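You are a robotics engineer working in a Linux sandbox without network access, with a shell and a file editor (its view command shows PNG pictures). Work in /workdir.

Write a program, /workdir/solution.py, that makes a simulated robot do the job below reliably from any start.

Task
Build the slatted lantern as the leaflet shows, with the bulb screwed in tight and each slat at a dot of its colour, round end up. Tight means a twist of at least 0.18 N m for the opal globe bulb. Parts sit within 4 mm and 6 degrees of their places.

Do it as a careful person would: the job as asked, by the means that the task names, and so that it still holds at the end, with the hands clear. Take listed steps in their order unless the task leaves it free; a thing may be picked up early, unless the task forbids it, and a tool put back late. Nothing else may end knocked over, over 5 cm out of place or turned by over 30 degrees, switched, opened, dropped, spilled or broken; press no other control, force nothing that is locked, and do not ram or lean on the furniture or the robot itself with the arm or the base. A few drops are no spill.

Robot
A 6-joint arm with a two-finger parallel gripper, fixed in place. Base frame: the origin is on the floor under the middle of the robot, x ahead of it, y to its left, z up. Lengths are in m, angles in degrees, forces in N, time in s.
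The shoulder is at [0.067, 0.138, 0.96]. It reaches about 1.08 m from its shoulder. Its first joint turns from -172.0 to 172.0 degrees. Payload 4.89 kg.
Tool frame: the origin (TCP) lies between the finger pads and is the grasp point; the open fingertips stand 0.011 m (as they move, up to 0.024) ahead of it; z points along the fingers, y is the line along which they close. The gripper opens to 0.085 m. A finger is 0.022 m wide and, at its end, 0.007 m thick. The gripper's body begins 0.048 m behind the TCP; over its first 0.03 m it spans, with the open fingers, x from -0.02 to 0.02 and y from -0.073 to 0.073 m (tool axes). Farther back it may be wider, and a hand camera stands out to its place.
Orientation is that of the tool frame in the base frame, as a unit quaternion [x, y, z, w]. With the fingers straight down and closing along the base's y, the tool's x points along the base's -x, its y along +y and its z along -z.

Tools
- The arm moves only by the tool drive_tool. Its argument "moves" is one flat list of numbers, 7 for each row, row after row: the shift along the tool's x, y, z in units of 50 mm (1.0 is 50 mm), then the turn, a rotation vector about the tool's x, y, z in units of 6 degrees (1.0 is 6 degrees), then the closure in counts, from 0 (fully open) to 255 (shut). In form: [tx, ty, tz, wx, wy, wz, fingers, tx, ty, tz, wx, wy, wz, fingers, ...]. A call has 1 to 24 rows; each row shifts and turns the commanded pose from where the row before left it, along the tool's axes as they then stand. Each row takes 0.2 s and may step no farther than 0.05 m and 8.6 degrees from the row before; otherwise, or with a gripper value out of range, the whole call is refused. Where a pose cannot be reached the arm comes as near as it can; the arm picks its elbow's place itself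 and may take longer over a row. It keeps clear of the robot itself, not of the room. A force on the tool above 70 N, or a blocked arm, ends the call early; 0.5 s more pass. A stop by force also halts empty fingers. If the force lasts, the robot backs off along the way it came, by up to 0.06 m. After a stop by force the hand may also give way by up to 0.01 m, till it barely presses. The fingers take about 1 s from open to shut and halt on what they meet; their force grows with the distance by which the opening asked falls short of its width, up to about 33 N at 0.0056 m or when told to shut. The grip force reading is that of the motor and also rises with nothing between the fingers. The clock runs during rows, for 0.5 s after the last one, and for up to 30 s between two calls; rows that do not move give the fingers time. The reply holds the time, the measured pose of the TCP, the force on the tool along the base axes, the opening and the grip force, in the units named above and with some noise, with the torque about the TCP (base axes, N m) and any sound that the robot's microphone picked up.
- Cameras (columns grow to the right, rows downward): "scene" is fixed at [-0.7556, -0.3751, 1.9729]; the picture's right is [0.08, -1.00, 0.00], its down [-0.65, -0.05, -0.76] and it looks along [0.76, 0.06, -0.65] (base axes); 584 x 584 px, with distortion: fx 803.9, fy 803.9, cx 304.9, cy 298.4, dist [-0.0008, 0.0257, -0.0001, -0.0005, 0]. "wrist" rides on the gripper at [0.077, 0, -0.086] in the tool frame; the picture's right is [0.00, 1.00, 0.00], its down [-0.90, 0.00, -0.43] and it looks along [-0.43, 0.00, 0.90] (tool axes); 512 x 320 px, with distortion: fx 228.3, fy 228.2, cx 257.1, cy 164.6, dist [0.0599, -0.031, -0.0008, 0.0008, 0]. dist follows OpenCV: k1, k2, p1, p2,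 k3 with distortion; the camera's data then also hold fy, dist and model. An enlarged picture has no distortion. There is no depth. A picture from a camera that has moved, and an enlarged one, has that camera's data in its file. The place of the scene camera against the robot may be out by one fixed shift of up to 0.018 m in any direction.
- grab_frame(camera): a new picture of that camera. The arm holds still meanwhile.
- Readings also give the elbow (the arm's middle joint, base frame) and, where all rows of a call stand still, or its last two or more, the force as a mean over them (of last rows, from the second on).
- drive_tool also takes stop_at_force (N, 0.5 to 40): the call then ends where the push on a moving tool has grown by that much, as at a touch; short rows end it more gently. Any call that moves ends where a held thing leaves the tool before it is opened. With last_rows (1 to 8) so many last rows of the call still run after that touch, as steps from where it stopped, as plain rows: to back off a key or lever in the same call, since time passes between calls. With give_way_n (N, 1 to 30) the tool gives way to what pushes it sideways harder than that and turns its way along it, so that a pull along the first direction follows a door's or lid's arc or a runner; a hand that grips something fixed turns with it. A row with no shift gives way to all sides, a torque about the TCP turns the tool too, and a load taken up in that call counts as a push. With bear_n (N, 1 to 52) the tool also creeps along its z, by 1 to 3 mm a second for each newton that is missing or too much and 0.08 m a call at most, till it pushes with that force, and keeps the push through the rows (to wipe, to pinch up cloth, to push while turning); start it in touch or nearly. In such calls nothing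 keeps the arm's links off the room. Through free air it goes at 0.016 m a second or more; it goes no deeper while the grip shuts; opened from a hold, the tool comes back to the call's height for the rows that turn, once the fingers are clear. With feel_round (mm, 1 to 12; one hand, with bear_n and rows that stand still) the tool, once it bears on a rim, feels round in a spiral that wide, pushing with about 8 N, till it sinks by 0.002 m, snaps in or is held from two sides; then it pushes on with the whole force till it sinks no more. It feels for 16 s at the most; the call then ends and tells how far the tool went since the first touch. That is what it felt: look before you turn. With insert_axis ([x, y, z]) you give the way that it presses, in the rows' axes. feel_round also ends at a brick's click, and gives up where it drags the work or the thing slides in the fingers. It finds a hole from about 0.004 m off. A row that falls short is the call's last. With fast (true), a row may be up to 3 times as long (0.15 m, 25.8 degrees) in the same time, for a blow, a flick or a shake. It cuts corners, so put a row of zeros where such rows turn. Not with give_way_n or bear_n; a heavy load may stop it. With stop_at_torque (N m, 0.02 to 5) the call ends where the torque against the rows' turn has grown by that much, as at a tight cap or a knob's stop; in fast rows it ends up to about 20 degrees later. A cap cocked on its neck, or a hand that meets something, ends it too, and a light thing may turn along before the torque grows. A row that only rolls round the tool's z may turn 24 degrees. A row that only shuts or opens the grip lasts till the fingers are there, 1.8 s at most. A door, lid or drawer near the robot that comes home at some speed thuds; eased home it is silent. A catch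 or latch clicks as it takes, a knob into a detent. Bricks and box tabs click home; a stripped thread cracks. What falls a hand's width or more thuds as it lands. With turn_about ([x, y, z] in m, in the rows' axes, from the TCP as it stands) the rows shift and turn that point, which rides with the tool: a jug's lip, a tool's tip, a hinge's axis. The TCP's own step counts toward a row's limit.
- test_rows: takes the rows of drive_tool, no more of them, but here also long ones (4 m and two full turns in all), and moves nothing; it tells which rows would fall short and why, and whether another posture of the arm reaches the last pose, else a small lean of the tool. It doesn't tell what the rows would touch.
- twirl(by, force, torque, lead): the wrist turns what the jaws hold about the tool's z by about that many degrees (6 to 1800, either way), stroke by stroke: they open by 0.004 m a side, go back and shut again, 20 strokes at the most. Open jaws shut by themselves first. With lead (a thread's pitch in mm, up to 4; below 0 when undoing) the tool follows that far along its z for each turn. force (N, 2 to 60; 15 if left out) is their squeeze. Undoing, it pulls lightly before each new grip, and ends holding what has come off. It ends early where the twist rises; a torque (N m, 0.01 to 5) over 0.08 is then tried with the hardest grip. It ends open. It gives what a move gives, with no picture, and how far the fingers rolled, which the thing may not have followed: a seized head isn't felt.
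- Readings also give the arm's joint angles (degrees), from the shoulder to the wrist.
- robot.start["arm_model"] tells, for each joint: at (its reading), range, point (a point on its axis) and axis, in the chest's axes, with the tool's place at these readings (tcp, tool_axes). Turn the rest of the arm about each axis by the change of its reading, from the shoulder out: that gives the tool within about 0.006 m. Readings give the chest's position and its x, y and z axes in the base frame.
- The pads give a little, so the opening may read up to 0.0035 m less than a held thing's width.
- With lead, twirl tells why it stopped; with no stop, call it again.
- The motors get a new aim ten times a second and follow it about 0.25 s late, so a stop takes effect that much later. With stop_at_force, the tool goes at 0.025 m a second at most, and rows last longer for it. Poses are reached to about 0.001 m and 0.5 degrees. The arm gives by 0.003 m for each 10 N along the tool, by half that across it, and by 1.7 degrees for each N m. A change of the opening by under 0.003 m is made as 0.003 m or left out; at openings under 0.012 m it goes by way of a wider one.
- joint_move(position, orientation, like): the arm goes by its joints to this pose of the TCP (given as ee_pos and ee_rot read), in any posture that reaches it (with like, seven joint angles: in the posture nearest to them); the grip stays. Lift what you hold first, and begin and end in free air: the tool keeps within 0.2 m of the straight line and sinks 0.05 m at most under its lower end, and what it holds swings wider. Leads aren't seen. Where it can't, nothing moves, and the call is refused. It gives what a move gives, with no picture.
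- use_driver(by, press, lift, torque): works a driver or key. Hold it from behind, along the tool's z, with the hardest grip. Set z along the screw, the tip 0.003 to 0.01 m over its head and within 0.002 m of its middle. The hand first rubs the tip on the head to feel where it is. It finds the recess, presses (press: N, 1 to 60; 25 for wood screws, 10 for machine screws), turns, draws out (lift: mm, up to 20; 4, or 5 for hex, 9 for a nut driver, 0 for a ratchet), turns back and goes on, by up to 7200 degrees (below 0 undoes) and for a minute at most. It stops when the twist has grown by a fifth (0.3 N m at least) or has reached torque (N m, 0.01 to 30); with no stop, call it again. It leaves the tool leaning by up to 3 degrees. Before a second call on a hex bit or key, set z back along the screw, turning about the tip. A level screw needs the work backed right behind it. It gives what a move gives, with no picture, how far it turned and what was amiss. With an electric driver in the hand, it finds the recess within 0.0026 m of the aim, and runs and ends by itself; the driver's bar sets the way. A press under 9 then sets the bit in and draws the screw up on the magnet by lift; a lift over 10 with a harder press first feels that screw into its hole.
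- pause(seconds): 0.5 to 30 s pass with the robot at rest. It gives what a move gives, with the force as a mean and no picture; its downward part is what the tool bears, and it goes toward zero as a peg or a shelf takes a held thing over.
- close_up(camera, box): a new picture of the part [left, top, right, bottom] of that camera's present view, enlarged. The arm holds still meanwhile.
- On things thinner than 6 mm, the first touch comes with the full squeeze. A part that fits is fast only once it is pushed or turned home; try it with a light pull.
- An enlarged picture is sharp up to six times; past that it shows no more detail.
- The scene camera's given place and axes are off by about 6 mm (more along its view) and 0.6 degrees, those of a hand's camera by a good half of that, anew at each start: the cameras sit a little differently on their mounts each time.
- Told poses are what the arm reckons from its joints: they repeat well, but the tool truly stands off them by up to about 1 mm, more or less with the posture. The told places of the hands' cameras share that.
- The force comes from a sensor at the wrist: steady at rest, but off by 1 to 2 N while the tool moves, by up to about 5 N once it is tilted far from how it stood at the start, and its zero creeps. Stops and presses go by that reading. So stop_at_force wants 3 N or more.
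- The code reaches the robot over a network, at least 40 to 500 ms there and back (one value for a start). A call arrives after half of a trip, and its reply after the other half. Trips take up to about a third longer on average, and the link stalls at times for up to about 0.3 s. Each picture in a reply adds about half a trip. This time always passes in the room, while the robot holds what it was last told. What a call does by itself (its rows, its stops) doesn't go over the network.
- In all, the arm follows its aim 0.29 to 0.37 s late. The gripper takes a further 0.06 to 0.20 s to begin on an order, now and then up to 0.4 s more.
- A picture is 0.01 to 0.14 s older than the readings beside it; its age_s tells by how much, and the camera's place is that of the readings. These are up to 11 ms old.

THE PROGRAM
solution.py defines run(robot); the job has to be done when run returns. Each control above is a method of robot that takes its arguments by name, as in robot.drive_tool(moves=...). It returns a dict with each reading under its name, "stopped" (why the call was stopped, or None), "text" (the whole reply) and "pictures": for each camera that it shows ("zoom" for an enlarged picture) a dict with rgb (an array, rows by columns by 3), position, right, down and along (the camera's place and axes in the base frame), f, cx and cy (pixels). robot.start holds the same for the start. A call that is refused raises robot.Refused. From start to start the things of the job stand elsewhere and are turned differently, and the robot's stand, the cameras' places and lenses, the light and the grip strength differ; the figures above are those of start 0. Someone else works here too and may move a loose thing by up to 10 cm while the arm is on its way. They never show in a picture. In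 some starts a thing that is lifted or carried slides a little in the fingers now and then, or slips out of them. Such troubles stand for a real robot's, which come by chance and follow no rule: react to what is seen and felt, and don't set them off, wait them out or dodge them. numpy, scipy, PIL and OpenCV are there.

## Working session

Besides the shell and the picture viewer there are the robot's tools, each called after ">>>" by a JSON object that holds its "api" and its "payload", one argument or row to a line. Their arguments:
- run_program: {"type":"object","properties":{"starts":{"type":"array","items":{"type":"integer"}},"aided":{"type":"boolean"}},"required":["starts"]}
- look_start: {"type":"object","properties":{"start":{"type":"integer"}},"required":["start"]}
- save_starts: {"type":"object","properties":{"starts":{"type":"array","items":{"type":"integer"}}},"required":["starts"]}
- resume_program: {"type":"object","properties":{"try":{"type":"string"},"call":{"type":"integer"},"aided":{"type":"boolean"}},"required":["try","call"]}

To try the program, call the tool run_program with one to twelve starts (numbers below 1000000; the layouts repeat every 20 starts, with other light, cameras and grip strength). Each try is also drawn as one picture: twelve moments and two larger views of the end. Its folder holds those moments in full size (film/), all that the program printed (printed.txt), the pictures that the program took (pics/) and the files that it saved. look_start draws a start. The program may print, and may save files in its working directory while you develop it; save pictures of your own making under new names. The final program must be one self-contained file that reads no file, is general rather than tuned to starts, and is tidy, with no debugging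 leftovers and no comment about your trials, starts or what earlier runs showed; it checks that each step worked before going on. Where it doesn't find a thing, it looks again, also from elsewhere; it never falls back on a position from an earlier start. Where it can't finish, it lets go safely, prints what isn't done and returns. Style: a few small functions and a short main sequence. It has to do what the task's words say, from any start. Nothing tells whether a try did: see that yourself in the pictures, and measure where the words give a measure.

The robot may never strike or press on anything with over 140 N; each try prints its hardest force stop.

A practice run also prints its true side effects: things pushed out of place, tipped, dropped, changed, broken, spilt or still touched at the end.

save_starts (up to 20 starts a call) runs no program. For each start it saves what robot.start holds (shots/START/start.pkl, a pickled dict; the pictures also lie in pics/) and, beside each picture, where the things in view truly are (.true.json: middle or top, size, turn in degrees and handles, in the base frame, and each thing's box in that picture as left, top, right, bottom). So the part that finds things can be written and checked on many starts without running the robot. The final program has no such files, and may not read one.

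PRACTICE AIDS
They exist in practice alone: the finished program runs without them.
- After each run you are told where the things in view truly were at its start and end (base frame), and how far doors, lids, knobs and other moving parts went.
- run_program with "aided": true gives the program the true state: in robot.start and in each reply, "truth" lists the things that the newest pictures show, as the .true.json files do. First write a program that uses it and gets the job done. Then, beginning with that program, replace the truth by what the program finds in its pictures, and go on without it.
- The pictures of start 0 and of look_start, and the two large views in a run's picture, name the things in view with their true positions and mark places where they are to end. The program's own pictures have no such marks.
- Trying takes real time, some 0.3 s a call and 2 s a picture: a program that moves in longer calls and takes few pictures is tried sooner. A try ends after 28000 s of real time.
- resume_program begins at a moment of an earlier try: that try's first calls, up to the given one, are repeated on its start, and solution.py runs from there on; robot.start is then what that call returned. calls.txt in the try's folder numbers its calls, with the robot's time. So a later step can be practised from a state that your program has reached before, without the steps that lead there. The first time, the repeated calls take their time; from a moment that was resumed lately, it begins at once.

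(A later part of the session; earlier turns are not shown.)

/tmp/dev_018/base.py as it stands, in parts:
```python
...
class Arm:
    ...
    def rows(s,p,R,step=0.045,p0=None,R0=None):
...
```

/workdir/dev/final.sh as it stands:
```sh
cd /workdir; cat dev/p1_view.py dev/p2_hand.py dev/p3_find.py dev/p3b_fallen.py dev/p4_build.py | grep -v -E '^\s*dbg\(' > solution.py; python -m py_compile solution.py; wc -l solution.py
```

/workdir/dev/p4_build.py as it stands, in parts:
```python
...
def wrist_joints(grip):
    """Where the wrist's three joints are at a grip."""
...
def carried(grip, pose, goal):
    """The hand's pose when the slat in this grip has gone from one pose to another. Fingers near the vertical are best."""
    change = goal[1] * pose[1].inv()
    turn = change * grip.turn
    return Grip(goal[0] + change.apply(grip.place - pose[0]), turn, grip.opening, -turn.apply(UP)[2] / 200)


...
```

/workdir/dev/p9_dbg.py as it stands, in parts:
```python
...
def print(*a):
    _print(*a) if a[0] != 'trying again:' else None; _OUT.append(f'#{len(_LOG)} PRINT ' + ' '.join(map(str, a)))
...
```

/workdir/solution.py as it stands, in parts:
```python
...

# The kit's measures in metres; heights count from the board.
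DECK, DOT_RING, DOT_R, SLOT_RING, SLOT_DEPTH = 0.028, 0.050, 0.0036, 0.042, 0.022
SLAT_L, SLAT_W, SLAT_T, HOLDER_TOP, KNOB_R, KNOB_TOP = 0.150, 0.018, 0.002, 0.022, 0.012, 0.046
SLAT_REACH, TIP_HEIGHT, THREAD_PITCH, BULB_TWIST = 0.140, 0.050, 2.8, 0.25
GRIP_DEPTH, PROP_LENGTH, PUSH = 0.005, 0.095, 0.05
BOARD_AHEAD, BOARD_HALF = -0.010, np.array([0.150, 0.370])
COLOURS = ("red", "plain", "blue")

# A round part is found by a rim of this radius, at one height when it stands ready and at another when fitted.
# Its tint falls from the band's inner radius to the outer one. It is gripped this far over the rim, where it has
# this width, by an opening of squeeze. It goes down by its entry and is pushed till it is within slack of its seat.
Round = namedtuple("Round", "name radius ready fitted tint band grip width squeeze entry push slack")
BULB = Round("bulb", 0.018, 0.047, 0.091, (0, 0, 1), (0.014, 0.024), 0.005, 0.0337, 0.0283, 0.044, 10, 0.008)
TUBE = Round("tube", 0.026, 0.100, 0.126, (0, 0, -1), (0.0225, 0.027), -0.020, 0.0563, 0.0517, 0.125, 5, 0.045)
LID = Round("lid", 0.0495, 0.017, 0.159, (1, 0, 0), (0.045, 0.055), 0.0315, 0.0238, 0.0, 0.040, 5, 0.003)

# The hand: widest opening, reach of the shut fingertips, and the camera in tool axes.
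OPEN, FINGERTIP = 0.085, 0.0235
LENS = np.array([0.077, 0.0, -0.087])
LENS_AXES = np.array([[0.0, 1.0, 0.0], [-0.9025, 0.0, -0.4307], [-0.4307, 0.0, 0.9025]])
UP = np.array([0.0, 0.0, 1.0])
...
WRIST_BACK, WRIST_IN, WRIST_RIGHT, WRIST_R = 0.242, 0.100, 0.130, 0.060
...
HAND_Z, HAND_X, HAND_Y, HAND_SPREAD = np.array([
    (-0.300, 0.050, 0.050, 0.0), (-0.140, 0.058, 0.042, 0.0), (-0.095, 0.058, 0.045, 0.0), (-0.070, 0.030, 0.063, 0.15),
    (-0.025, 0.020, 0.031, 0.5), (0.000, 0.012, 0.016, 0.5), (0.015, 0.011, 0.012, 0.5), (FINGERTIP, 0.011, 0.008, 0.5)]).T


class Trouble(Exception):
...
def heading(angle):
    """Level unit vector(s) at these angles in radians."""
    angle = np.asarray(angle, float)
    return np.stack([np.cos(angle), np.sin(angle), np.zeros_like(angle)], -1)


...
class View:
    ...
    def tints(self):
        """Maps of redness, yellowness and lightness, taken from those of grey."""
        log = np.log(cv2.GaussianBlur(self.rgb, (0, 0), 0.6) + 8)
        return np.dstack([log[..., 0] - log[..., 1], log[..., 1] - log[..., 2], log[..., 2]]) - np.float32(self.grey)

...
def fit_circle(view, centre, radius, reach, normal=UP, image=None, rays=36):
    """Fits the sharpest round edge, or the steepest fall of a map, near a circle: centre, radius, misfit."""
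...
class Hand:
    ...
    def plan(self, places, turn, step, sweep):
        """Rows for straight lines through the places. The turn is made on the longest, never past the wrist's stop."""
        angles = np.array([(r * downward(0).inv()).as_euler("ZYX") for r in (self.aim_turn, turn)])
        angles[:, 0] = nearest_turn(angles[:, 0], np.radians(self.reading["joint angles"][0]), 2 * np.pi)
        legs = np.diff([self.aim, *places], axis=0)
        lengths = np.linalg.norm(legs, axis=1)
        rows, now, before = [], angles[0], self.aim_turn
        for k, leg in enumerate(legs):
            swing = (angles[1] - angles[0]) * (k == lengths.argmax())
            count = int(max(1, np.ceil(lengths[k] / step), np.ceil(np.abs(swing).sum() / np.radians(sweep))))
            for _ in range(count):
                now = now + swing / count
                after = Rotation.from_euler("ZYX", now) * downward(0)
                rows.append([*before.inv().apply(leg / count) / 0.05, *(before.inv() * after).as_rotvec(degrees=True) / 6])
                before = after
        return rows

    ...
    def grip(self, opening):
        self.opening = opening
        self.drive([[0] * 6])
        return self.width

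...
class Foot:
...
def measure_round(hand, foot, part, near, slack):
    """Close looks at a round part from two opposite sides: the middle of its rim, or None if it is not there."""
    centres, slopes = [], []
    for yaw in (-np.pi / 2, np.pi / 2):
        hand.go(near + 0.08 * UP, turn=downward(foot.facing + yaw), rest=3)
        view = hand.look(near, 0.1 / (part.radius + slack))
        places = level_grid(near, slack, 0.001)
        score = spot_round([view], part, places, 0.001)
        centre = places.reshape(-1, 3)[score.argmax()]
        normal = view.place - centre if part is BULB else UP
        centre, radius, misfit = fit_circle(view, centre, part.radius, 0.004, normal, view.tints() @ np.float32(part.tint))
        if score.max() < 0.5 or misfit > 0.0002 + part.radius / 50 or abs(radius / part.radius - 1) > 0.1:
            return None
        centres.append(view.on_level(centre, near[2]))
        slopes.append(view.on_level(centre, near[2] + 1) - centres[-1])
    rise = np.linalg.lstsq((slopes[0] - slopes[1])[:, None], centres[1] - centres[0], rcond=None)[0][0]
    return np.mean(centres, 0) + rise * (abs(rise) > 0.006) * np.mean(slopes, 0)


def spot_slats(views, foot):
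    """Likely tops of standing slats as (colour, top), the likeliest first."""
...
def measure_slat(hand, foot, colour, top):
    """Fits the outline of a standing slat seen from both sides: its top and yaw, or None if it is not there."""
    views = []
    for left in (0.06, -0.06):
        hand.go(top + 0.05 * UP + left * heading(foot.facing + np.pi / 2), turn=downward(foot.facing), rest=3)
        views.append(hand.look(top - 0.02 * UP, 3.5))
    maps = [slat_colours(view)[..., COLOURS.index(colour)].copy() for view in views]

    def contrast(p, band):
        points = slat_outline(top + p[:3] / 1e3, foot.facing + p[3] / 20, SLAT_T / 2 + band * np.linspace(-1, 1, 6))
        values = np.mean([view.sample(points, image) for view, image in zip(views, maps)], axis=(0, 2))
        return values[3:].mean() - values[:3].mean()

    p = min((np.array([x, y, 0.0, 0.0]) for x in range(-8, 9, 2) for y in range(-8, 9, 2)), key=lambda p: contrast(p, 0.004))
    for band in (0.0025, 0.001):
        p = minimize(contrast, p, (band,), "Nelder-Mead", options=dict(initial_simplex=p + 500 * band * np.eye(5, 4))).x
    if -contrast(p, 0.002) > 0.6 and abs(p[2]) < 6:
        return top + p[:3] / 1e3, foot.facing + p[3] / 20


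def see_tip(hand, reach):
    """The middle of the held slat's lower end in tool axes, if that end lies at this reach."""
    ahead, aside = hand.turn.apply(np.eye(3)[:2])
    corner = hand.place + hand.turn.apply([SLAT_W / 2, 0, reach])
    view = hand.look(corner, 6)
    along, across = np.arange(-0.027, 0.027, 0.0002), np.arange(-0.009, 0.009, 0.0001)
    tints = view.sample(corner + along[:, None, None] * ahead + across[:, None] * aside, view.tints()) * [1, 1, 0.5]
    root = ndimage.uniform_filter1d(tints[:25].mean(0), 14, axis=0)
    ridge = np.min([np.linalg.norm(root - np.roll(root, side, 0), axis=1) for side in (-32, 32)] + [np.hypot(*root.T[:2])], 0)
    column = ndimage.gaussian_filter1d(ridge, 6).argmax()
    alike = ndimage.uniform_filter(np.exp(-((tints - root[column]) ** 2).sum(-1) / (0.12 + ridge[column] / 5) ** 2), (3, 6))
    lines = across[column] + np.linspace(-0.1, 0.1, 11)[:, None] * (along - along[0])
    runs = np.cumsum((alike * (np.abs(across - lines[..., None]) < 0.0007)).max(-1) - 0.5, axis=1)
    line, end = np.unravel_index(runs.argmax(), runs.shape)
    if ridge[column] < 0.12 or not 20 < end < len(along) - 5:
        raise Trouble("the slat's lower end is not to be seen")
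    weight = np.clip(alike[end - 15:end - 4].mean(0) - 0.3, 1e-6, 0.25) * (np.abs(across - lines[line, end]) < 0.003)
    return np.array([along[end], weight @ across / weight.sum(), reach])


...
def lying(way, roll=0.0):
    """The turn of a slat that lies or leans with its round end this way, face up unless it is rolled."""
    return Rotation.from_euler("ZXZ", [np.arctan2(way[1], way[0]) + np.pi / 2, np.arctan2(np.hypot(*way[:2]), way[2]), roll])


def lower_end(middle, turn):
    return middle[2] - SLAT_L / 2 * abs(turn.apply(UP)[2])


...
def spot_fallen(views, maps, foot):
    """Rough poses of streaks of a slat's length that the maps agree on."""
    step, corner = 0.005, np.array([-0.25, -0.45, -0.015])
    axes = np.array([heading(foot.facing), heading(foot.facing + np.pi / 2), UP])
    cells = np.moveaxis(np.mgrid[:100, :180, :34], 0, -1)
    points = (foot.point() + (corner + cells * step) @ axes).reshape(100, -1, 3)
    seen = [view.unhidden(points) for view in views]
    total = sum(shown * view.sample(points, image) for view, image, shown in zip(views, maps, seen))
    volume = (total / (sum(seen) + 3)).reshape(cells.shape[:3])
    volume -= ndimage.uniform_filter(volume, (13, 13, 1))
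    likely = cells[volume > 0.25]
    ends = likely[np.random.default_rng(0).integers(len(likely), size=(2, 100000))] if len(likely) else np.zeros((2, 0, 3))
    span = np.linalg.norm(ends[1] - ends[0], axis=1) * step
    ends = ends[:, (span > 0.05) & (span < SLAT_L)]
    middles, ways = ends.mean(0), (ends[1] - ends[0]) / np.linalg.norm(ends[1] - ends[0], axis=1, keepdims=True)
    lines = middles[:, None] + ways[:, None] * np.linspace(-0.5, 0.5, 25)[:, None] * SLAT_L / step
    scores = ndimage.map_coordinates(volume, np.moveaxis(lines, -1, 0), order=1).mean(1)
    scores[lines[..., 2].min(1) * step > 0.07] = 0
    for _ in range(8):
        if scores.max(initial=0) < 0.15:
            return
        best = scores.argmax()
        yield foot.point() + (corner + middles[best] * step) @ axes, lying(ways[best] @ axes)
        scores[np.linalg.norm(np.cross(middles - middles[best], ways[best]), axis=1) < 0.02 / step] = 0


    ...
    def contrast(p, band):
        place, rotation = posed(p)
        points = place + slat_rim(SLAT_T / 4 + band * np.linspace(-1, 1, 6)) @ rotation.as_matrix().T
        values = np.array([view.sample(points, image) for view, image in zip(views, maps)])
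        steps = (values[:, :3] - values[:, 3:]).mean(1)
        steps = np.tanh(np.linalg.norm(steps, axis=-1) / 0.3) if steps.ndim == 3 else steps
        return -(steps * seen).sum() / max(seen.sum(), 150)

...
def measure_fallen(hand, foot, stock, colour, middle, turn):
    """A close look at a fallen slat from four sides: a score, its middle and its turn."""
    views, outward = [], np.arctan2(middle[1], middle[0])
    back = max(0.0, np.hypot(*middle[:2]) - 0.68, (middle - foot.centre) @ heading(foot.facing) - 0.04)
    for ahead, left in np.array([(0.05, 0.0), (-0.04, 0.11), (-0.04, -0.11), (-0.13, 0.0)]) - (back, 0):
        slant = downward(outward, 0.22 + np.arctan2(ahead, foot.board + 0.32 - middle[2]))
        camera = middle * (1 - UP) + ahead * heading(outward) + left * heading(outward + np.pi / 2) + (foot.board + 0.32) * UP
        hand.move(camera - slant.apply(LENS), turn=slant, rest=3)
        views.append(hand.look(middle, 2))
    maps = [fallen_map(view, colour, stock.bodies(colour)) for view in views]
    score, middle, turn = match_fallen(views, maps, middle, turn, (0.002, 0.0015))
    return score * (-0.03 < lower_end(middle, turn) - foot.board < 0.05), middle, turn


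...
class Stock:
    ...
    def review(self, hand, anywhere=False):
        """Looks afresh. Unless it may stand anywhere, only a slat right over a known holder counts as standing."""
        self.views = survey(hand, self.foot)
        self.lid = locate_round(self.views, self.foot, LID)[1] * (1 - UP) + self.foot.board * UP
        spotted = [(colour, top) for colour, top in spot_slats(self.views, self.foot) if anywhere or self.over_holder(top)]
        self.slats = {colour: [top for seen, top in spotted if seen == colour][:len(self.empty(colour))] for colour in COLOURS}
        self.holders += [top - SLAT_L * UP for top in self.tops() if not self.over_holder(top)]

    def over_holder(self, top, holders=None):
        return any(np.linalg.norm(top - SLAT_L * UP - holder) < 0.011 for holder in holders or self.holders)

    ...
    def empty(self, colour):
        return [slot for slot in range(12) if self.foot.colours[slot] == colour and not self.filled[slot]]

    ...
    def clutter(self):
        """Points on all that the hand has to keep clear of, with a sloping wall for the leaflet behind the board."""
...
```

```bash
cd /workdir; sed -n 800,1200p solution.py
```

```text
        rim = measure_round(hand, foot, part, rim, 0.03)
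    if score <= 0.5 or rim is None:
        raise Trouble(f"the {part.name} is not to be seen")
    return rim


def lift_round(hand, foot, part, rim):
    hand.opening = min(part.width + 0.025, OPEN)
    hand.go(hand.aim * UP + rim * (1 - UP), turn=downward(foot.facing))
    if hand.feel(rim + part.grip * UP, 5, step=0.005):
        raise Trouble(f"the fingers met something on the way to the {part.name}")
    if abs(hand.grip(part.squeeze) - part.width) > 0.003:
        raise Trouble(f"the {part.name} is not between the fingers")
    hand.go(hand.aim + 0.03 * UP, step=0.01, rest=0)


def lower_round(hand, part, rim):
    """Brings the held part's rim down to this place, trying all round it if it stops short; tells if it got there."""
    seat = rim + part.grip * UP
    hand.travel(seat + part.entry * UP, hand.aim_turn, hand.aim[2], step=0.025)
    for aside in 0.0035 * heading(np.radians([0, 180, 60, 240, 120, 300, 0])):
        hand.feel(hand.at_height(seat[2] - 0.003), part.push, step=0.0025)
        if hand.place[2] < seat[2] + part.slack:
            return True
        clear = max(hand.place[2] + 0.004, seat[2] + 0.026)
        hand.go(hand.at_height(clear), (seat + aside) * (1 - UP) + clear * UP, step=0.01)
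    return False


def screw_in(hand, foot):
    """Lets the bulb settle in its socket and turns it till it is tight. If it jams at once, it is undone first."""
    def twirl(by, **options):
        reading = hand.robot.twirl(by=by, force=15, lead=np.sign(by) * THREAD_PITCH, **options)
        hand.take_reading(reading, "twirled")
        return "torque asked" in (reading["stopped"] or "") and reading["fingers rolled"] > 180

    for _ in range(3):
        hand.grip(BULB.width + 0.008)
        hand.go(foot.point(height=BULB.fitted + BULB.grip + 0.003), step=0.005)
        if twirl(1080, torque=BULB_TWIST):
            return
        twirl(-720)
    hand.grip(BULB.width + 0.008)
    raise Trouble("the bulb does not go down its thread")


def move_round(hand, foot, stock, part, rim):
    """Takes a round part low round the holders to the foot's front, then up and into its seat, or else back."""
    lift_round(hand, foot, part, rim)
    if np.linalg.norm((rim - foot.centre)[:2]) > 0.05:
        stock.stands += [rim] * (part is not LID)
        stock.holders = [holder for holder in stock.holders if np.linalg.norm((holder - rim)[:2]) > 0.03]
        posts = [(holder + left * heading(foot.facing + np.pi / 2), max(0.05, part.radius + 0.012))
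                 for holder in stock.holders for left in (-0.035, 0.035)] + [(foot.centre, 0.1)]
        hand.go(*free_path(hand.aim, foot.point(-0.115), posts), step=0.02, rest=0)
    if not lower_round(hand, part, foot.point(height=part.fitted)):
        hand.go(hand.at_height(foot.board + 0.27))
        lower_round(hand, part, rim)
        raise Trouble(f"the {part.name} did not go into its seat")
    if part is BULB:
        screw_in(hand, foot)
    hand.grip(min(part.width + 0.025, OPEN))


def fit_round(hand, foot, stock, part):
    """Fits the bulb, the tube or the lid. One that is then seen off the lantern's middle is set anew."""
    seat, rim = foot.point(height=part.fitted), None
    for _ in range(5):
        try:
            move_round(hand, foot, stock, part, find_round(hand, foot, stock, part) if rim is None else rim)
            placed = True
        except Trouble as trouble:
            print("trying again:", trouble)
            placed = False
        let_go(hand, foot)
        rim = measure_round(hand, foot, part, seat, 0.015)
        if placed and (part is BULB or rim is None or np.linalg.norm(rim - seat) < 0.003):
            return
    raise Trouble(f"the {part.name} is not in its place")


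# ---------------------------------------------------------------- taking up a fallen slat

Grip = namedtuple("Grip", "place turn opening merit")


def wrist_joints(grip):
    """Where the wrist's three joints are at a grip."""
    way = grip.turn.apply(UP)
    last = grip.place - WRIST_BACK * way
    left = heading(np.arctan2(last[1], last[0]) + np.arccos(min(WRIST_RIGHT / np.hypot(*last[:2]), 1)))
    middle = last - WRIST_IN * np.cross(way, left) / np.linalg.norm(np.cross(way, left))
    return last, middle, middle - WRIST_RIGHT * left


def room(clutter, ground, grip):
    """The least gap round hand and wrist at a grip and on its last 4 cm there. The fingertips may touch the ground."""
    wide = HAND_Y + HAND_SPREAD * grip.opening
    corners = np.vstack([np.stack([x * HAND_X, y * wide, HAND_Z], 1)[:-1] for x in (-1, 1) for y in (-1, 1)])
    gaps = [grip.place[2] + grip.turn.apply(corners)[:, 2].min() - ground + GRIP_DEPTH]
    balls = [(grip.place + grip.turn.apply(LENS - 0.01 * LENS_AXES[2]), 0.025)] + [(joint, WRIST_R) for joint in wrist_joints(grip)]
    gaps += [min(np.linalg.norm(clutter - ball, axis=1).min(), ball[2] - ground) - radius for ball, radius in balls]
    for back in (0.0, 0.02, 0.04):
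        x, y, z = ((clutter - grip.place) @ grip.turn.as_matrix() + back * UP).T
        gaps.append(np.max([abs(x) - np.interp(z, HAND_Z, HAND_X), abs(y) - np.interp(z, HAND_Z, wide), z - FINGERTIP], 0).min())
    return min(gaps)


def handy(grip):
    """Whether the fingers point well enough down and the wrist is far from its stop."""
    yaw = (grip.turn * downward(0).inv()).as_euler("ZYX")[0]
    return np.cos(yaw - np.arctan2(grip.place[1], grip.place[0])) > -0.6 and grip.turn.apply(UP)[2] < -0.37


def workable(hand, stock, grips, gap, ground=np.inf):
    """The grips that leave this gap and are in reach, the best first."""
    clutter, board = stock.clutter(), stock.foot.board
    rated = [(room(clutter, min(ground, board), grip), grip) for grip in filter(handy, grips)]
    for free, grip in sorted(rated, key=lambda pair: -min(pair[0], 0.01) - pair[1].merit):
        before = grip.place - 0.04 * grip.turn.apply(UP)
        if free > gap and hand.reaches(before * (1 - UP) + (board + 0.24) * UP, before, grip.place, turn=grip.turn):
            yield grip


def face_grips(middle, turn):
    """Ways to take a slat by its faces from beyond its round end."""
    for overlap in (0.02, 0.03):
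        for side in "xy":
            place = middle + turn.apply(UP) * (SLAT_L / 2 - overlap + FINGERTIP)
            yield Grip(place, turn * Rotation.from_euler(side, np.pi), 0.012, overlap / 10)


def edge_grips(middle, turn):
    """Ways to take a slat by its edges with the corners of the fingertips, which get under the edge of a flat one."""
    for along, slant, side in product(np.linspace(-0.06, 0.06, 13), (-60, -45, -30, -20, -14, 14, 20, 30, 45, 60), (-90, 90)):
        held = turn * Rotation.from_euler("XZ", [90 + slant, side], degrees=True)
        corner = min(held.apply([[x, 0, FINGERTIP] for x in (-HAND_X[-1], HAND_X[-1])]), key=lambda c: c @ turn.apply([0, 1, 0]))
        merit = -abs(along) / 30 - abs(abs(slant) - 20) / 10000 + slant / 60000
        if held.apply(UP)[2] < -0.65:
            yield Grip(middle + turn.apply([0, -GRIP_DEPTH, along]) - corner, held, SLAT_W + 0.008, merit)


def props(hand, stock):
    """Poses of a slat that leans on the lid's knob so that the hand can get at its round end."""
    clutter = stock.clutter()
    clutter = clutter[np.linalg.norm((clutter - stock.lid)[:, :2], axis=1) > LID.radius + 0.002]
    for way in heading(np.radians(np.arange(0, 360, 15))):
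        turn = lying(np.sqrt(PROP_LENGTH ** 2 - KNOB_TOP ** 2) * way + KNOB_TOP * UP)
        middle = stock.lid + KNOB_TOP * UP - KNOB_R * way + turn.apply([0, SLAT_T, SLAT_L / 2 - PROP_LENGTH])
        x, _, z = turn.inv().apply(clutter - middle).T
        free = np.maximum(abs(x) - SLAT_W / 2, abs(z) - SLAT_L / 2).min() > 0.005
        if free and stock.on_board(middle - SLAT_L / 2 * turn.apply(UP)):
            if next(workable(hand, stock, face_grips(middle, turn), 0.004), None):
                yield middle, turn


def carried(grip, pose, goal):
    """The hand's pose when the slat in this grip has gone from one pose to another. Fingers near the vertical are best."""
    change = goal[1] * pose[1].inv()
    turn = change * grip.turn
    return Grip(goal[0] + change.apply(grip.place - pose[0]), turn, grip.opening, -turn.apply(UP)[2] / 200)


def approach(hand, foot, grip):
    """Comes down to just short of a grip, feeling its way."""
    way = grip.turn.apply(UP)
    hand.travel(grip.place - 0.04 * way + 0.03 * UP, grip.turn, foot.board + 0.24)
    if hand.feel(grip.place - 0.04 * way, 5, step=0.005) or hand.feel(grip.place - 0.014 * way, 4, step=0.005):
        raise Trouble("the hand met something on its way down")


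def take(hand, foot, grip, squeeze=0.0):
    """Takes a slat at this grip and lifts it over all else: by its edges if a squeeze is given, else by its faces.
    If no edges are met, the slat may stand on edge, so the faces are tried too."""
    hand.opening = grip.opening
    approach(hand, foot, grip)
    if hand.feel(grip.place, 3, step=0.001):
        hand.move(hand.aim - 0.001 * UP, rest=3)
    by_edges = squeeze and abs(hand.grip(SLAT_W - squeeze) - SLAT_W) < 0.001
    if not by_edges and abs(hand.grip(0.0) - SLAT_T) > 0.001:
        raise Trouble("the fallen slat is not between the fingers")
    taken = grip._replace(place=hand.place, turn=hand.turn)
    hand.go(hand.aim + 0.02 * UP, step=0.005, rest=0)
    hand.go(hand.at_height(foot.board + 0.24), step=0.03)
    return taken


def plan_prop(hand, stock, pose):
    """A grip on a slat's edges and a pose on the lid's knob that it can be brought to, or None."""
    goals, grips = list(props(hand, stock)), [grip for grip in edge_grips(*pose) if stock.untried(grip.place)]
    return next(((grip, goal) for gap in (0.005, 0.001) for grip in workable(hand, stock, grips, gap, lower_end(*pose))
                 for goal in sorted(goals, key=lambda goal: -carried(grip, pose, goal).merit)
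                 if next(workable(hand, stock, [carried(grip, pose, goal)], gap), None)), None)


def prop_up(hand, foot, pose, grip, goal):
    """Takes a slat by its edges, the harder the more the fingers slant, and leans it on the lid's knob."""
    slant = np.arccos(abs(grip.turn.apply(UP) @ pose[1].apply([0, 1, 0])))
    rest = carried(take(hand, foot, grip, 0.0075 * slant), pose, goal)
    approach(hand, foot, rest)
    hand.feel(rest.place - 0.001 * UP, 3)
    hand.grip(grip.opening)
    hand.go(hand.aim - 0.04 * rest.turn.apply(UP), step=0.01, rest=0)


def pushes(stock, middle, turn):
    """Points by a slat's edges and ends with a push from each, first those that bring it most into the open."""
    axis, clutter, board = turn.apply(UP), stock.clutter(), stock.foot.board
    low, tall = (KDTree(clutter[clutter[:, 2] > z, :2]) for z in (min(lower_end(middle, turn), board + HOLDER_TOP) + 0.003, board + 0.06))
    spine, found = np.linspace(-0.068, 0.068, 11), []
    line = middle + spine[:, None] * axis
    for k, quarter in [*product(range(11), (1, 3)), (0, 0), (10, 2)]:
        way = heading(np.arctan2(axis[1], axis[0]) + quarter * np.pi / 2)
        lever = quarter % 2 * 12 * spine[k] / SLAT_L ** 2
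        moved = line + PUSH * np.outer((1 + lever * spine) / (1 + lever * spine[k]), way)
        track = moved[k if quarter % 2 else 10 - k] - np.linspace(0, 0.6 * PUSH, 7)[:, None] * way
        gain = np.mean(np.minimum(tall.query(moved[:, :2])[0], 0.12) - np.minimum(tall.query(line[:, :2])[0], 0.12))
        if gain > -0.003 and stock.on_board(moved[5], 0.025) and low.query(track[:, :2])[0].min() > 0.01:
            found.append((gain, line[k] - 0.015 * way, PUSH * way))
    return [push for _, *push in sorted(found, key=lambda push: -push[0])]


def pushing_grips(clutter, board, start, shift):
    """Poses of the shut hand with a fingertip's corner at the start, from which it has room for the shift."""
    for slant, side, yaw in product(np.radians([10, 20, 30, 45]), np.radians([-25, 0, 25]), range(4)):
        turn = Rotation.from_euler("ZYX", [np.arctan2(shift[1], shift[0]), slant, side]) * downward(yaw * np.pi / 2)
        corners = turn.apply([[x * HAND_X[-1], y * HAND_Y[-1], FINGERTIP] for x in (-1, 1) for y in (-1, 1)])
        grip = Grip(start - corners[corners[:, 2].argmin()], turn, 0.0, -(slant + abs(side) + yaw % 2) / 300)
        if room(clutter, board, grip._replace(place=grip.place + shift)) > 0.001:
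            yield grip


def push(hand, foot, grip, shift):
    """Sets the shut fingertips down beside a slat and pushes it; tells whether they got down far enough for that."""
    hand.opening = 0.0
    approach(hand, foot, grip._replace(place=grip.place + 0.008 * UP))
    if not hand.feel(grip.place + 0.008 * UP, 4):
        hand.feel(grip.place - GRIP_DEPTH * UP, 3, step=0.001)
    beside = hand.place[2] < grip.place[2] + 0.002
    if beside:
        hand.feel(hand.aim + shift, 6, step=0.0012)
    hand.go(hand.aim + 0.01 * UP, hand.aim + 0.01 * UP - 0.03 * grip.turn.apply(UP), step=0.01, rest=0)
    return beside


def push_aside(hand, foot, stock, pose):
    """Pushes a slat that cannot be gripped where it lies to where there is more room, never twice from one point."""
    for gap, (start, shift) in product((0.001, -0.003), pushes(stock, *pose)):
        if stock.untried(start):
            grip = next(workable(hand, stock, pushing_grips(stock.clutter(), foot.board, start, shift), gap), None)
            if grip:
                stock.tried.append(start)
                if push(hand, foot, grip, shift):
                    return
    raise Trouble("there is no room to take up the fallen slat")


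def rescue_slat(hand, foot, stock, colour):
    """Takes up a fallen slat so that it hangs from the fingers by its round end; returns how far it reaches."""
    pose = find_fallen(hand, foot, stock, colour)
    for _ in range(5):
        grip = next(workable(hand, stock, face_grips(*pose), 0.001), None)
        if grip:
            taken = take(hand, foot, grip)
            hand.go(hand.aim, turn=downward((taken.turn * downward(0).inv()).as_euler("ZYX")[0]))
            return np.linalg.norm(pose[0] - taken.place) + SLAT_L / 2
        pose = pose[0], lying(pose[1].apply(UP))
        plan = plan_prop(hand, stock, pose)
        if plan:
            stock.tried.append(plan[0].place)
            prop_up(hand, foot, pose, *plan)
        else:
            push_aside(hand, foot, stock, pose)
        hand.move(hand.at_height(foot.board + 0.23), rest=0)
        hand.opening = OPEN
        score, *pose = measure_fallen(hand, foot, stock, colour, *plan[1]) if plan else (0.0,)
        if score < 0.33:
            stock.review(hand)
            pose = find_fallen(hand, foot, stock, colour)
    raise Trouble(f"the fallen {colour} slat could not be taken up")


# ---------------------------------------------------------------- slats

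def draw_slat(hand, foot, stock, colour, slot):
    """Draws the nearest slat of this colour out of its holder; returns how far it reaches from the TCP."""
    hand.opening = 0.0135
    stock.slats[colour].sort(key=lambda top: -np.linalg.norm(top - foot.slot(slot)))
    top = stock.slats[colour].pop()
    found = measure_slat(hand, foot, colour, top)
    if found is None:
        stock.holders = [holder for holder in stock.holders if not stock.over_holder(top, [holder])]
        raise Trouble(f"the {colour} slat is not where it was seen")
    top, yaw = found
    hand.go(top + 0.032 * UP, turn=downward(yaw))
    if hand.feel(hand.at_height(foot.board + SLAT_REACH), 5, step=0.005):
        raise Trouble("the fingers met something on the way to the slat")
    if not 0.001 < hand.grip(0.0) < 0.003:
        raise Trouble("the slat is not between the fingers")
    hand.go(hand.aim + TIP_HEIGHT * UP, step=0.0125)
    return SLAT_REACH


def aim_tip(hand, foot, slot, tip):
    """Steers the slat's lower end over the slot, going by the slot's own dot."""
    outward = heading(foot.angle_of(slot))
    steps = np.array([[x, y, 0] for x in range(-12, 13) for y in range(-12, 13)]) / 1e3
    for _ in range(4):
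        view = hand.look(foot.slot(slot, DOT_RING), 6)
        dot, radius, misfit = fit_circle(view, foot.slot(slot, DOT_RING), DOT_R, 0.0022)
        left = (dot - (DOT_RING - SLOT_RING) * outward - hand.place - hand.turn.apply(tip)) * (1 - UP)
        if misfit > 0.0002 or abs(radius - DOT_R) > 0.0004:
            raise Trouble("the slot's dot is not to be seen")
        if abs(left @ outward) < 0.0006 and np.linalg.norm(left) < 0.0009:
            return
        rest = left - steps
        hand.go(hand.aim + steps[(np.linalg.norm(rest, axis=1) + np.abs(rest @ outward)).argmin()], rest=4)


def insert_slat(hand, foot, stock, slot, reach):
    """Carries the held slat low round the others, brings it in from outside the ring and lowers it into the slot."""
    turn = downward(nearest_turn(foot.angle_of(slot) + np.pi / 2, foot.facing, np.pi))
    outside = foot.slot(slot, 0.088) * (1 - UP)
    start = hand.at_height(max(hand.aim[2], foot.board + TIP_HEIGHT + see_reach(hand, reach)))
    posts = [(post, 0.052) for post in (*stock.holders, *stock.stands, stock.lid) if np.linalg.norm((post - start)[:2]) > 0.015]
    hand.go(start, *free_path(start, outside, posts + [(foot.centre, 0.085)]), step=0.02, rest=0)
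    hand.go(hand.aim, turn=turn, rest=3)
    reach = see_reach(hand, reach)
    for _ in range(4):
        height = foot.board + TIP_HEIGHT + reach
        hand.go(hand.at_height(height), outside + height * UP, turn=turn, step=0.02, rest=3)
        tip = see_tip(hand, reach)
        hand.go((foot.slot(slot) - turn.apply(tip)) * (1 - UP) + height * UP, step=0.015, rest=0)
        if not hand.feel(hand.at_height(foot.centre[2] + reach + 0.005), 5, step=0.005):
            aim_tip(hand, foot, slot, tip)
            hand.feel(hand.at_height(foot.centre[2] + reach - 0.014), 9)
        depth = foot.centre[2] + reach - hand.place[2]
        if depth > 0.011:
            hand.grip(0.0085)
            hand.go(hand.at_height(foot.board + 0.2), step=0.02, rest=0)
            return
        reach -= depth
    raise Trouble("the slat does not go into its slot")


def fit_slat(hand, foot, stock, colour, fallen):
    """Brings one slat to the next empty slot of its colour; tells whether one more is then seen to stand."""
    slot, before = stock.empty(colour)[0], stock.filled.sum()
    try:
        reach = rescue_slat(hand, foot, stock, colour) if fallen else draw_slat(hand, foot, stock, colour, slot)
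        insert_slat(hand, foot, stock, slot, reach)
        stock.filled[slot] = True
    except Trouble as trouble:
        print("trying again:", trouble)
        let_go(hand, foot)
    stock.filled = standing_slots(hand, foot, stock.filled)
    return stock.filled.sum() == before + 1


def fit_slats(hand, foot, stock):
    """Fills the slots colour by colour. A fallen slat is taken up first; if that fails, it waits for the others."""
    stock.review(hand, anywhere=True)
    failures = dict.fromkeys(COLOURS, 0)
    for _ in range(36):
        due = [colour for colour in COLOURS if stock.empty(colour) and (stock.slats[colour] or failures[colour] < 4)]
        if not due:
            break
        colour = due[0]
        fallen = len(stock.slats[colour]) < len(stock.empty(colour)) and failures[colour] < 4
        if not fit_slat(hand, foot, stock, colour, fallen):
            failures[colour] += fallen
            stock.review(hand, anywhere=fallen and failures[colour] % 2 == 0)
        elif fallen:
            failures[colour] = 0
        else:
            failures = {colour: min(count, 3) for colour, count in failures.items()}
    if not stock.filled.all():
        raise Trouble(f"{12 - stock.filled.sum()} of the slats are not in their slots")


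def run(robot):
    hand, foot, todo = Hand(robot), None, ["bulb", "tube", "slats", "lid"]
    try:
        foot = find_foot(hand)
        stock = Stock(foot)
        fit_round(hand, foot, stock, BULB)
        todo.remove("bulb")
        track_foot(hand, foot)
        fit_round(hand, foot, stock, TUBE)
        todo.remove("tube")
        fit_slats(hand, foot, stock)
        todo.remove("slats")
        fit_round(hand, foot, stock, LID)
        todo.remove("lid")
    except (Trouble, robot.Refused) as trouble:
        print(f"not done: {', '.join(todo)} ({trouble})")
    if foot:
        let_go(hand, foot)
        hand.move(foot.point(-0.15, height=0.32))
```

```bash
cd /workdir; mkdir -p dev/old/c11; cp dev/p*.py dev/old/c11/; awk 'length>120 {print FILENAME": "FNR": "length}' solution.py; grep -n "dbg(" dev/p[1-4]*.py | cut -c1-170; cat /tmp/py
```

```text
solution.py: 41: 123
solution.py: 235: 123
solution.py: 449: 123
solution.py: 497: 125
solution.py: 512: 126
solution.py: 514: 124
solution.py: 569: 125
solution.py: 611: 123
solution.py: 666: 126
solution.py: 708: 123
solution.py: 709: 127
solution.py: 900: 132
solution.py: 904: 129
solution.py: 934: 126
solution.py: 936: 129
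solution.py: 957: 123
solution.py: 1008: 138
solution.py: 1124: 128
dev/p3_find.py:58:        dbg("round", part.name, score.max(), view.on_level(centre, near[2]) * 1e3, radius * 1e3, misfit * 1e3)
dev/p3_find.py:64:    dbg("round", "mean", np.mean(centres, 0) * 1e3, "rise", rise * 1e3)
dev/p3_find.py:110:    dbg("slat", colour, top * 1e3 + p[:3], np.degrees(foot.facing + p[3] / 20), 0.0, -contrast(p, 0.002))
dev/p3_find.py:132:    dbg("tip", reach * 1e3, along[end] * 1e3, weight @ across / weight.sum() * 1e3, ridge[column])
dev/p3_find.py:163:    dbg("standing", upper, lower, beyond)
dev/p3b_fallen.py:61:        dbg("streak", scores[best])
dev/p3b_fallen.py:86:        dbg("fit", band * 1e3, fits[0][0], fits[1][0])
dev/p3b_fallen.py:98:    dbg("rolls", fits[0][0], fits[1][0])
dev/p3b_fallen.py:113:    dbg("fallen", colour, score, middle * 1e3, "tilt", np.degrees(np.arccos(turn.apply(UP)[2])), "way", np.degrees(np.arctan2(*turn.apply(UP)[1::-1]
dev/p3b_fallen.py:154:        dbg("stock", {colour: len(tops) for colour, tops in self.slats.items()}, len(self.holders))
dev/p4_build.py:9:    dbg("foot", foot.centre * 1e3, np.degrees(foot.angle))
dev/p4_build.py:27:    dbg("located", part.name, score)
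dev/p4_build.py:43:    dbg("gripped", hand=hand, name=part.name)
dev/p4_build.py:51:    dbg("hover", hand=hand, name=part.name)
dev/p4_build.py:54:        dbg("set", (hand.place - seat) * 1e3, hand.force, hand=hand, name=part.name)
dev/p4_build.py:67:        dbg("twirl", reading["fingers rolled"], reading["stopped"], hand=hand, name="bulb")
dev/p4_build.py:73:        dbg("settled", hand=hand, name="bulb")
dev/p4_build.py:89:        dbg("carry", part.name)
dev/p4_build.py:109:            dbg("LOST", hand=hand, name=part.name)
dev/p4_build.py:158:            dbg("workable", len(rated), free * 1e3)
dev/p4_build.py:216:    dbg("at grip", grip.turn.inv().apply(hand.place - grip.place) * 1e3, hand.force)
dev/p4_build.py:220:    dbg("taken", hand=hand, name="slat")
dev/p4_build.py:238:    dbg("edge grip", pose[1].inv().apply(grip.place - pose[0]) * 1e3, "slant", np.degrees(slant), "tilt", np.degrees(np.arccos(-grip.turn.apply(UP)[2]
dev/p4_build.py:242:    dbg("laid", (hand.place - rest.place) * 1e3, hand.force, hand=hand, name="slat")
dev/p4_build.py:281:    dbg("pressed", (hand.place - grip.place) * 1e3, hand.force)
dev/p4_build.py:284:        dbg("dragged", (hand.place - grip.place) * 1e3, hand.force, hand=hand, name="slat")
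dev/p4_build.py:295:                dbg("rake", pose[1].inv().apply(start - pose[0]) * 1e3, shift * 1e3, grip.turn.apply(UP))
dev/p4_build.py:344:    dbg("gripped", hand=hand, name="slat")
dev/p4_build.py:357:        dbg("aim", (dot - foot.slot(slot, DOT_RING))[:2] * 1e3, radius * 1e3, misfit * 1e3, left @ outward * 1e3, np.cross(outward, left)[2] * 1e3)
dev/p4_build.py:371:    dbg("carry")
dev/p4_build.py:375:    dbg("held", hand=hand, name="slat")
dev/p4_build.py:386:        dbg("inserted", depth * 1e3, hand.force, hand=hand, name="slat")
dev/p4_build.py:398:    dbg("SLOT", slot, colour, "RESCUE" * fallen)
dev/p4_build.py:405:        dbg("LOST", hand=hand, name="slat")
dev/p4_build.py:436:        dbg("foot", foot.centre * 1e3, np.degrees(foot.angle), np.degrees(foot.facing), hand.mount[:3] * 1e3, np.degrees(hand.mount[3:]))
dev/p4_build.py:449:        dbg("end", hand=hand, name="")
#!/bin/bash
PYTHONPATH=$PYTHONPATH:/workdir/dev exec python "$@"
```

```bash
cd /workdir; cat > /tmp/polish.py <<'EOF'
import glob
def sub(a, b):
    hits = [f for f in sorted(glob.glob('/workdir/dev/p[1-4]*.py')) if a in open(f).read()]
    assert len(hits) == 1, (hits, a)
    s = open(hits[0]).read()
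    assert s.count(a) == 1, a
    open(hits[0], 'w').write(s.replace(a, b))

sub('''# The kit's measures in metres; heights count from the board.
DECK, DOT_RING, DOT_R, SLOT_RING, SLOT_DEPTH = 0.028, 0.050, 0.0036, 0.042, 0.022
SLAT_L, SLAT_W, SLAT_T, HOLDER_TOP, KNOB_R, KNOB_TOP = 0.150, 0.018, 0.002, 0.022, 0.012, 0.046
SLAT_REACH, TIP_HEIGHT, THREAD_PITCH, BULB_TWIST = 0.140, 0.050, 2.8, 0.25
GRIP_DEPTH, PROP_LENGTH, PUSH = 0.005, 0.095, 0.05
BOARD_AHEAD, BOARD_HALF = -0.010, np.array([0.150, 0.370])
COLOURS = ("red", "plain", "blue")
''', '''# The kit's measures in metres; heights count from the board.
DECK, DOT_RING, DOT_R, SLOT_RING, SLOT_DEPTH = 0.028, 0.050, 0.0036, 0.042, 0.022
SLAT_L, SLAT_W, SLAT_T, HOLDER_TOP = 0.150, 0.018, 0.002, 0.022
KNOB_R, KNOB_TOP = 0.012, 0.046
BOARD_AHEAD, BOARD_HALF = -0.010, np.array([0.150, 0.370])
COLOURS = ("red", "plain", "blue")

# The bulb's thread in mm a turn, and the twist in N m that it is tightened with.
THREAD_PITCH, BULB_TWIST = 2.8, 0.25

# How far a drawn slat reaches from the TCP, and how high its lower end is carried.
SLAT_REACH, TIP_HEIGHT = 0.140, 0.050

# For a fallen slat: how deep the fingertips aim under it, where it rests on the lid's knob, how far it is pushed.
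GRIP_DEPTH, PROP_LENGTH, PUSH = 0.005, 0.095, 0.05
''')
sub('''    (-0.300, 0.050, 0.050, 0.0), (-0.140, 0.058, 0.042, 0.0), (-0.095, 0.058, 0.045, 0.0), (-0.070, 0.030, 0.063, 0.15),
    (-0.025, 0.020, 0.031, 0.5), (0.000, 0.012, 0.016, 0.5), (0.015, 0.011, 0.012, 0.5), (FINGERTIP, 0.011, 0.008, 0.5)]).T
''', '''    (-0.300, 0.050, 0.050, 0.0), (-0.140, 0.058, 0.042, 0.0), (-0.095, 0.058, 0.045, 0.0),
    (-0.070, 0.030, 0.063, 0.15), (-0.025, 0.020, 0.031, 0.5), (0.000, 0.012, 0.016, 0.5),
    (0.015, 0.011, 0.012, 0.5), (FINGERTIP, 0.011, 0.008, 0.5)]).T
''')
sub('''                rows.append([*before.inv().apply(leg / count) / 0.05, *(before.inv() * after).as_rotvec(degrees=True) / 6])
''', '''                shift, change = before.inv().apply(leg / count), before.inv() * after
                rows.append([*shift / 0.05, *change.as_rotvec(degrees=True) / 6])
''')
sub('''        centre, radius, misfit = fit_circle(view, centre, part.radius, 0.004, normal, view.tints() @ np.float32(part.tint))
''', '''        tinted = view.tints() @ np.float32(part.tint)
        centre, radius, misfit = fit_circle(view, centre, part.radius, 0.004, normal, tinted)
''')
sub('''    p = min((np.array([x, y, 0.0, 0.0]) for x in range(-8, 9, 2) for y in range(-8, 9, 2)), key=lambda p: contrast(p, 0.004))
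''', '''    guesses = [np.array([x, y, 0.0, 0.0]) for x, y in product(range(-8, 9, 2), repeat=2)]
    p = min(guesses, key=lambda p: contrast(p, 0.004))
''')
sub('''    ridge = np.min([np.linalg.norm(root - np.roll(root, side, 0), axis=1) for side in (-32, 32)] + [np.hypot(*root.T[:2])], 0)
''', '''    steps = [np.linalg.norm(root - np.roll(root, side, 0), axis=1) for side in (-32, 32)]
    ridge = np.min([*steps, np.hypot(*root.T[:2])], 0)
''')
sub('''    alike = ndimage.uniform_filter(np.exp(-((tints - root[column]) ** 2).sum(-1) / (0.12 + ridge[column] / 5) ** 2), (3, 6))
''', '''    unlike = ((tints - root[column]) ** 2).sum(-1) / (0.12 + ridge[column] / 5) ** 2
    alike = ndimage.uniform_filter(np.exp(-unlike), (3, 6))
''')
sub('''    return Rotation.from_euler("ZXZ", [np.arctan2(way[1], way[0]) + np.pi / 2, np.arctan2(np.hypot(*way[:2]), way[2]), roll])
''', '''    yaw, tilt = np.arctan2(way[1], way[0]), np.arctan2(np.hypot(*way[:2]), way[2])
    return Rotation.from_euler("ZXZ", [yaw + np.pi / 2, tilt, roll])
''')
sub('''    ends = likely[np.random.default_rng(0).integers(len(likely), size=(2, 100000))] if len(likely) else np.zeros((2, 0, 3))
''', '''    if not len(likely):
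        return
    ends = likely[np.random.default_rng(0).integers(len(likely), size=(2, 100000))]
''')
sub('''        camera = middle * (1 - UP) + ahead * heading(outward) + left * heading(outward + np.pi / 2) + (foot.board + 0.32) * UP
''', '''        camera = middle + ahead * heading(outward) + left * heading(outward + np.pi / 2)
        camera[2] = foot.board + 0.32
''')
sub('''        spotted = [(colour, top) for colour, top in spot_slats(self.views, self.foot) if anywhere or self.over_holder(top)]
        self.slats = {colour: [top for seen, top in spotted if seen == colour][:len(self.empty(colour))] for colour in COLOURS}
''', '''        spotted = spot_slats(self.views, self.foot)
        for colour in COLOURS:
            tops = [top for seen, top in spotted if seen == colour and (anywhere or self.over_holder(top))]
            self.slats[colour] = tops[:len(self.empty(colour))]
''')
sub('''    balls = [(grip.place + grip.turn.apply(LENS - 0.01 * LENS_AXES[2]), 0.025)] + [(joint, WRIST_R) for joint in wrist_joints(grip)]
''', '''    camera = grip.place + grip.turn.apply(LENS - 0.01 * LENS_AXES[2])
    balls = [(camera, 0.025)] + [(joint, WRIST_R) for joint in wrist_joints(grip)]
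''')
sub('''        gaps.append(np.max([abs(x) - np.interp(z, HAND_Z, HAND_X), abs(y) - np.interp(z, HAND_Z, wide), z - FINGERTIP], 0).min())
''', '''        beyond = [abs(x) - np.interp(z, HAND_Z, HAND_X), abs(y) - np.interp(z, HAND_Z, wide), z - FINGERTIP]
        gaps.append(np.max(beyond, 0).min())
''')
sub('''    for along, slant, side in product(np.linspace(-0.06, 0.06, 13), (-60, -45, -30, -20, -14, 14, 20, 30, 45, 60), (-90, 90)):
        held = turn * Rotation.from_euler("XZ", [90 + slant, side], degrees=True)
        corner = min(held.apply([[x, 0, FINGERTIP] for x in (-HAND_X[-1], HAND_X[-1])]), key=lambda c: c @ turn.apply([0, 1, 0]))
''', '''    slants, face = (-60, -45, -30, -20, -14, 14, 20, 30, 45, 60), turn.apply([0, 1, 0])
    for along, slant, side in product(np.linspace(-0.06, 0.06, 13), slants, (-90, 90)):
        held = turn * Rotation.from_euler("XZ", [90 + slant, side], degrees=True)
        corner = min(held.apply([[x * HAND_X[-1], 0, FINGERTIP] for x in (-1, 1)]), key=lambda corner: corner @ face)
''')
sub('''    """The hand's pose when the slat in this grip has gone from one pose to another. Fingers near the vertical are best."""
''', '''    """The grip once its slat has gone from one pose to another. Fingers near the vertical are best."""
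''')
sub('''    low, tall = (KDTree(clutter[clutter[:, 2] > z, :2]) for z in (min(lower_end(middle, turn), board + HOLDER_TOP) + 0.003, board + 0.06))
''', '''    ground = min(lower_end(middle, turn), board + HOLDER_TOP)
    low, tall = (KDTree(clutter[clutter[:, 2] > z, :2]) for z in (ground + 0.003, board + 0.06))
''')
sub('''    posts = [(post, 0.052) for post in (*stock.holders, *stock.stands, stock.lid) if np.linalg.norm((post - start)[:2]) > 0.015]
''', '''    things = (*stock.holders, *stock.stands, stock.lid)
    posts = [(thing, 0.052) for thing in things if np.linalg.norm((thing - start)[:2]) > 0.015]
''')
sub('''        if placed and (part is BULB or rim is None or np.linalg.norm(rim - seat) < 0.003):
''', '''        if placed and (part is BULB or rim is not None and np.linalg.norm(rim - seat) < 0.003):
''')
sub('''    """Fits the bulb, the tube or the lid. One that is then seen off the lantern's middle is set anew."""
''', '''    """Fits the bulb, the tube or the lid. One that is not then seen in the lantern's middle is set anew."""
''')
EOF
python /tmp/polish.py && sh dev/final.sh && awk 'length>120 {print FNR": "length}' solution.py
cat > /tmp/unused.py <<'EOF'
import ast,collections
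src=open('/workdir/solution.py').read(); t=ast.parse(src)
loads=collections.Counter(n.id for n in ast.walk(t) if isinstance(n,ast.Name) and isinstance(n.ctx,ast.Load))
attrs=collections.Counter(n.attr for n in ast.walk(t) if isinstance(n,ast.Attribute) and isinstance(n.ctx,ast.Load))
for n in t.body:
    names=[]
    if isinstance(n,(ast.FunctionDef,ast.ClassDef)): names=[n.name]
    elif isinstance(n,(ast.Import,ast.ImportFrom)): names=[a.asname or a.name for a in n.names]
    elif isinstance(n,ast.Assign): names=[x.id for tg in n.targets for x in ast.walk(tg) if isinstance(x,ast.Name)]
    for x in names:
        if not loads[x]: print('unused global',x)
    if isinstance(n,ast.ClassDef):
        for m in n.body:
            if isinstance(m,ast.FunctionDef) and not attrs[m.name] and m.name!='__init__': print('unused method',n.name,m.name)
for f in ast.walk(t):
    if isinstance(f,ast.FunctionDef):
        st={n.id for n in ast.walk(f) if isinstance(n,ast.Name) and isinstance(n.ctx,ast.Store)}|{a.arg for a in f.args.args}
        ld={n.id for n in ast.walk(f) if isinstance(n,ast.Name) and isinstance(n.ctx,ast.Load)}
        for x in st-ld-{'_','self'}: print('unused local',f.name,x)
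import builtins
defined=set(dir(builtins))|{n.id for n in ast.walk(t) if isinstance(n,ast.Name) and isinstance(n.ctx,ast.Store)}|{a.arg for n in ast.walk(t) if isinstance(n,ast.arguments) for a in n.args+n.kwonlyargs+[x for x in (n.vararg,n.kwarg) if x]}|{n.name for n in ast.walk(t) if isinstance(n,(ast.FunctionDef,ast.ClassDef,ast.ExceptHandler))}|{a.asname or a.name for n in ast.walk(t) if isinstance(n,(ast.Import,ast.ImportFrom)) for a in n.names}
print('undefined',set(loads)-defined)
EOF
python /tmp/unused.py; tail -25 dev/p4_build.py
```

```text
1223 solution.py
unused global run
undefined set()
    if not stock.filled.all():
        raise Trouble(f"{12 - stock.filled.sum()} of the slats are not in their slots")


def run(robot):
    hand, foot, todo = Hand(robot), None, ["bulb", "tube", "slats", "lid"]
    try:
        foot = find_foot(hand)
        dbg("foot", foot.centre * 1e3, np.degrees(foot.angle), np.degrees(foot.facing), hand.mount[:3] * 1e3, np.degrees(hand.mount[3:]))
        stock = Stock(foot)
        fit_round(hand, foot, stock, BULB)
        todo.remove("bulb")
        track_foot(hand, foot)
        fit_round(hand, foot, stock, TUBE)
        todo.remove("tube")
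        fit_slats(hand, foot, stock)
        todo.remove("slats")
        fit_round(hand, foot, stock, LID)
        todo.remove("lid")
    except (Trouble, robot.Refused) as trouble:
        print(f"not done: {', '.join(todo)} ({trouble})")
        dbg("end", hand=hand, name="")
    if foot:
        let_go(hand, foot)
        hand.move(foot.point(-0.15, height=0.32))
```

```bash
cd /workdir; sed -i 's/    except (Trouble, robot.Refused) as trouble:/    except Exception as trouble:/' dev/p4_build.py; sh dev/final.sh; tail -22 solution.py; grep -n -i -E "dbg|debug|trial|start [0-9]|earlier|open\(|pickle" solution.py; md5sum solution.py; cp solution.py dev/old/c11/solution_final1.py
```

```text
1223 solution.py
        raise Trouble(f"{12 - stock.filled.sum()} of the slats are not in their slots")


def run(robot):
    hand, foot, todo = Hand(robot), None, ["bulb", "tube", "slats", "lid"]
    try:
        foot = find_foot(hand)
        stock = Stock(foot)
        fit_round(hand, foot, stock, BULB)
        todo.remove("bulb")
        track_foot(hand, foot)
        fit_round(hand, foot, stock, TUBE)
        todo.remove("tube")
        fit_slats(hand, foot, stock)
        todo.remove("slats")
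        fit_round(hand, foot, stock, LID)
        todo.remove("lid")
    except Exception as trouble:
        print(f"not done: {', '.join(todo)} ({trouble})")
    if foot:
        let_go(hand, foot)
        hand.move(foot.point(-0.15, height=0.32))
4f60676abdab3645212b97ac6dfc87ae  solution.py
```

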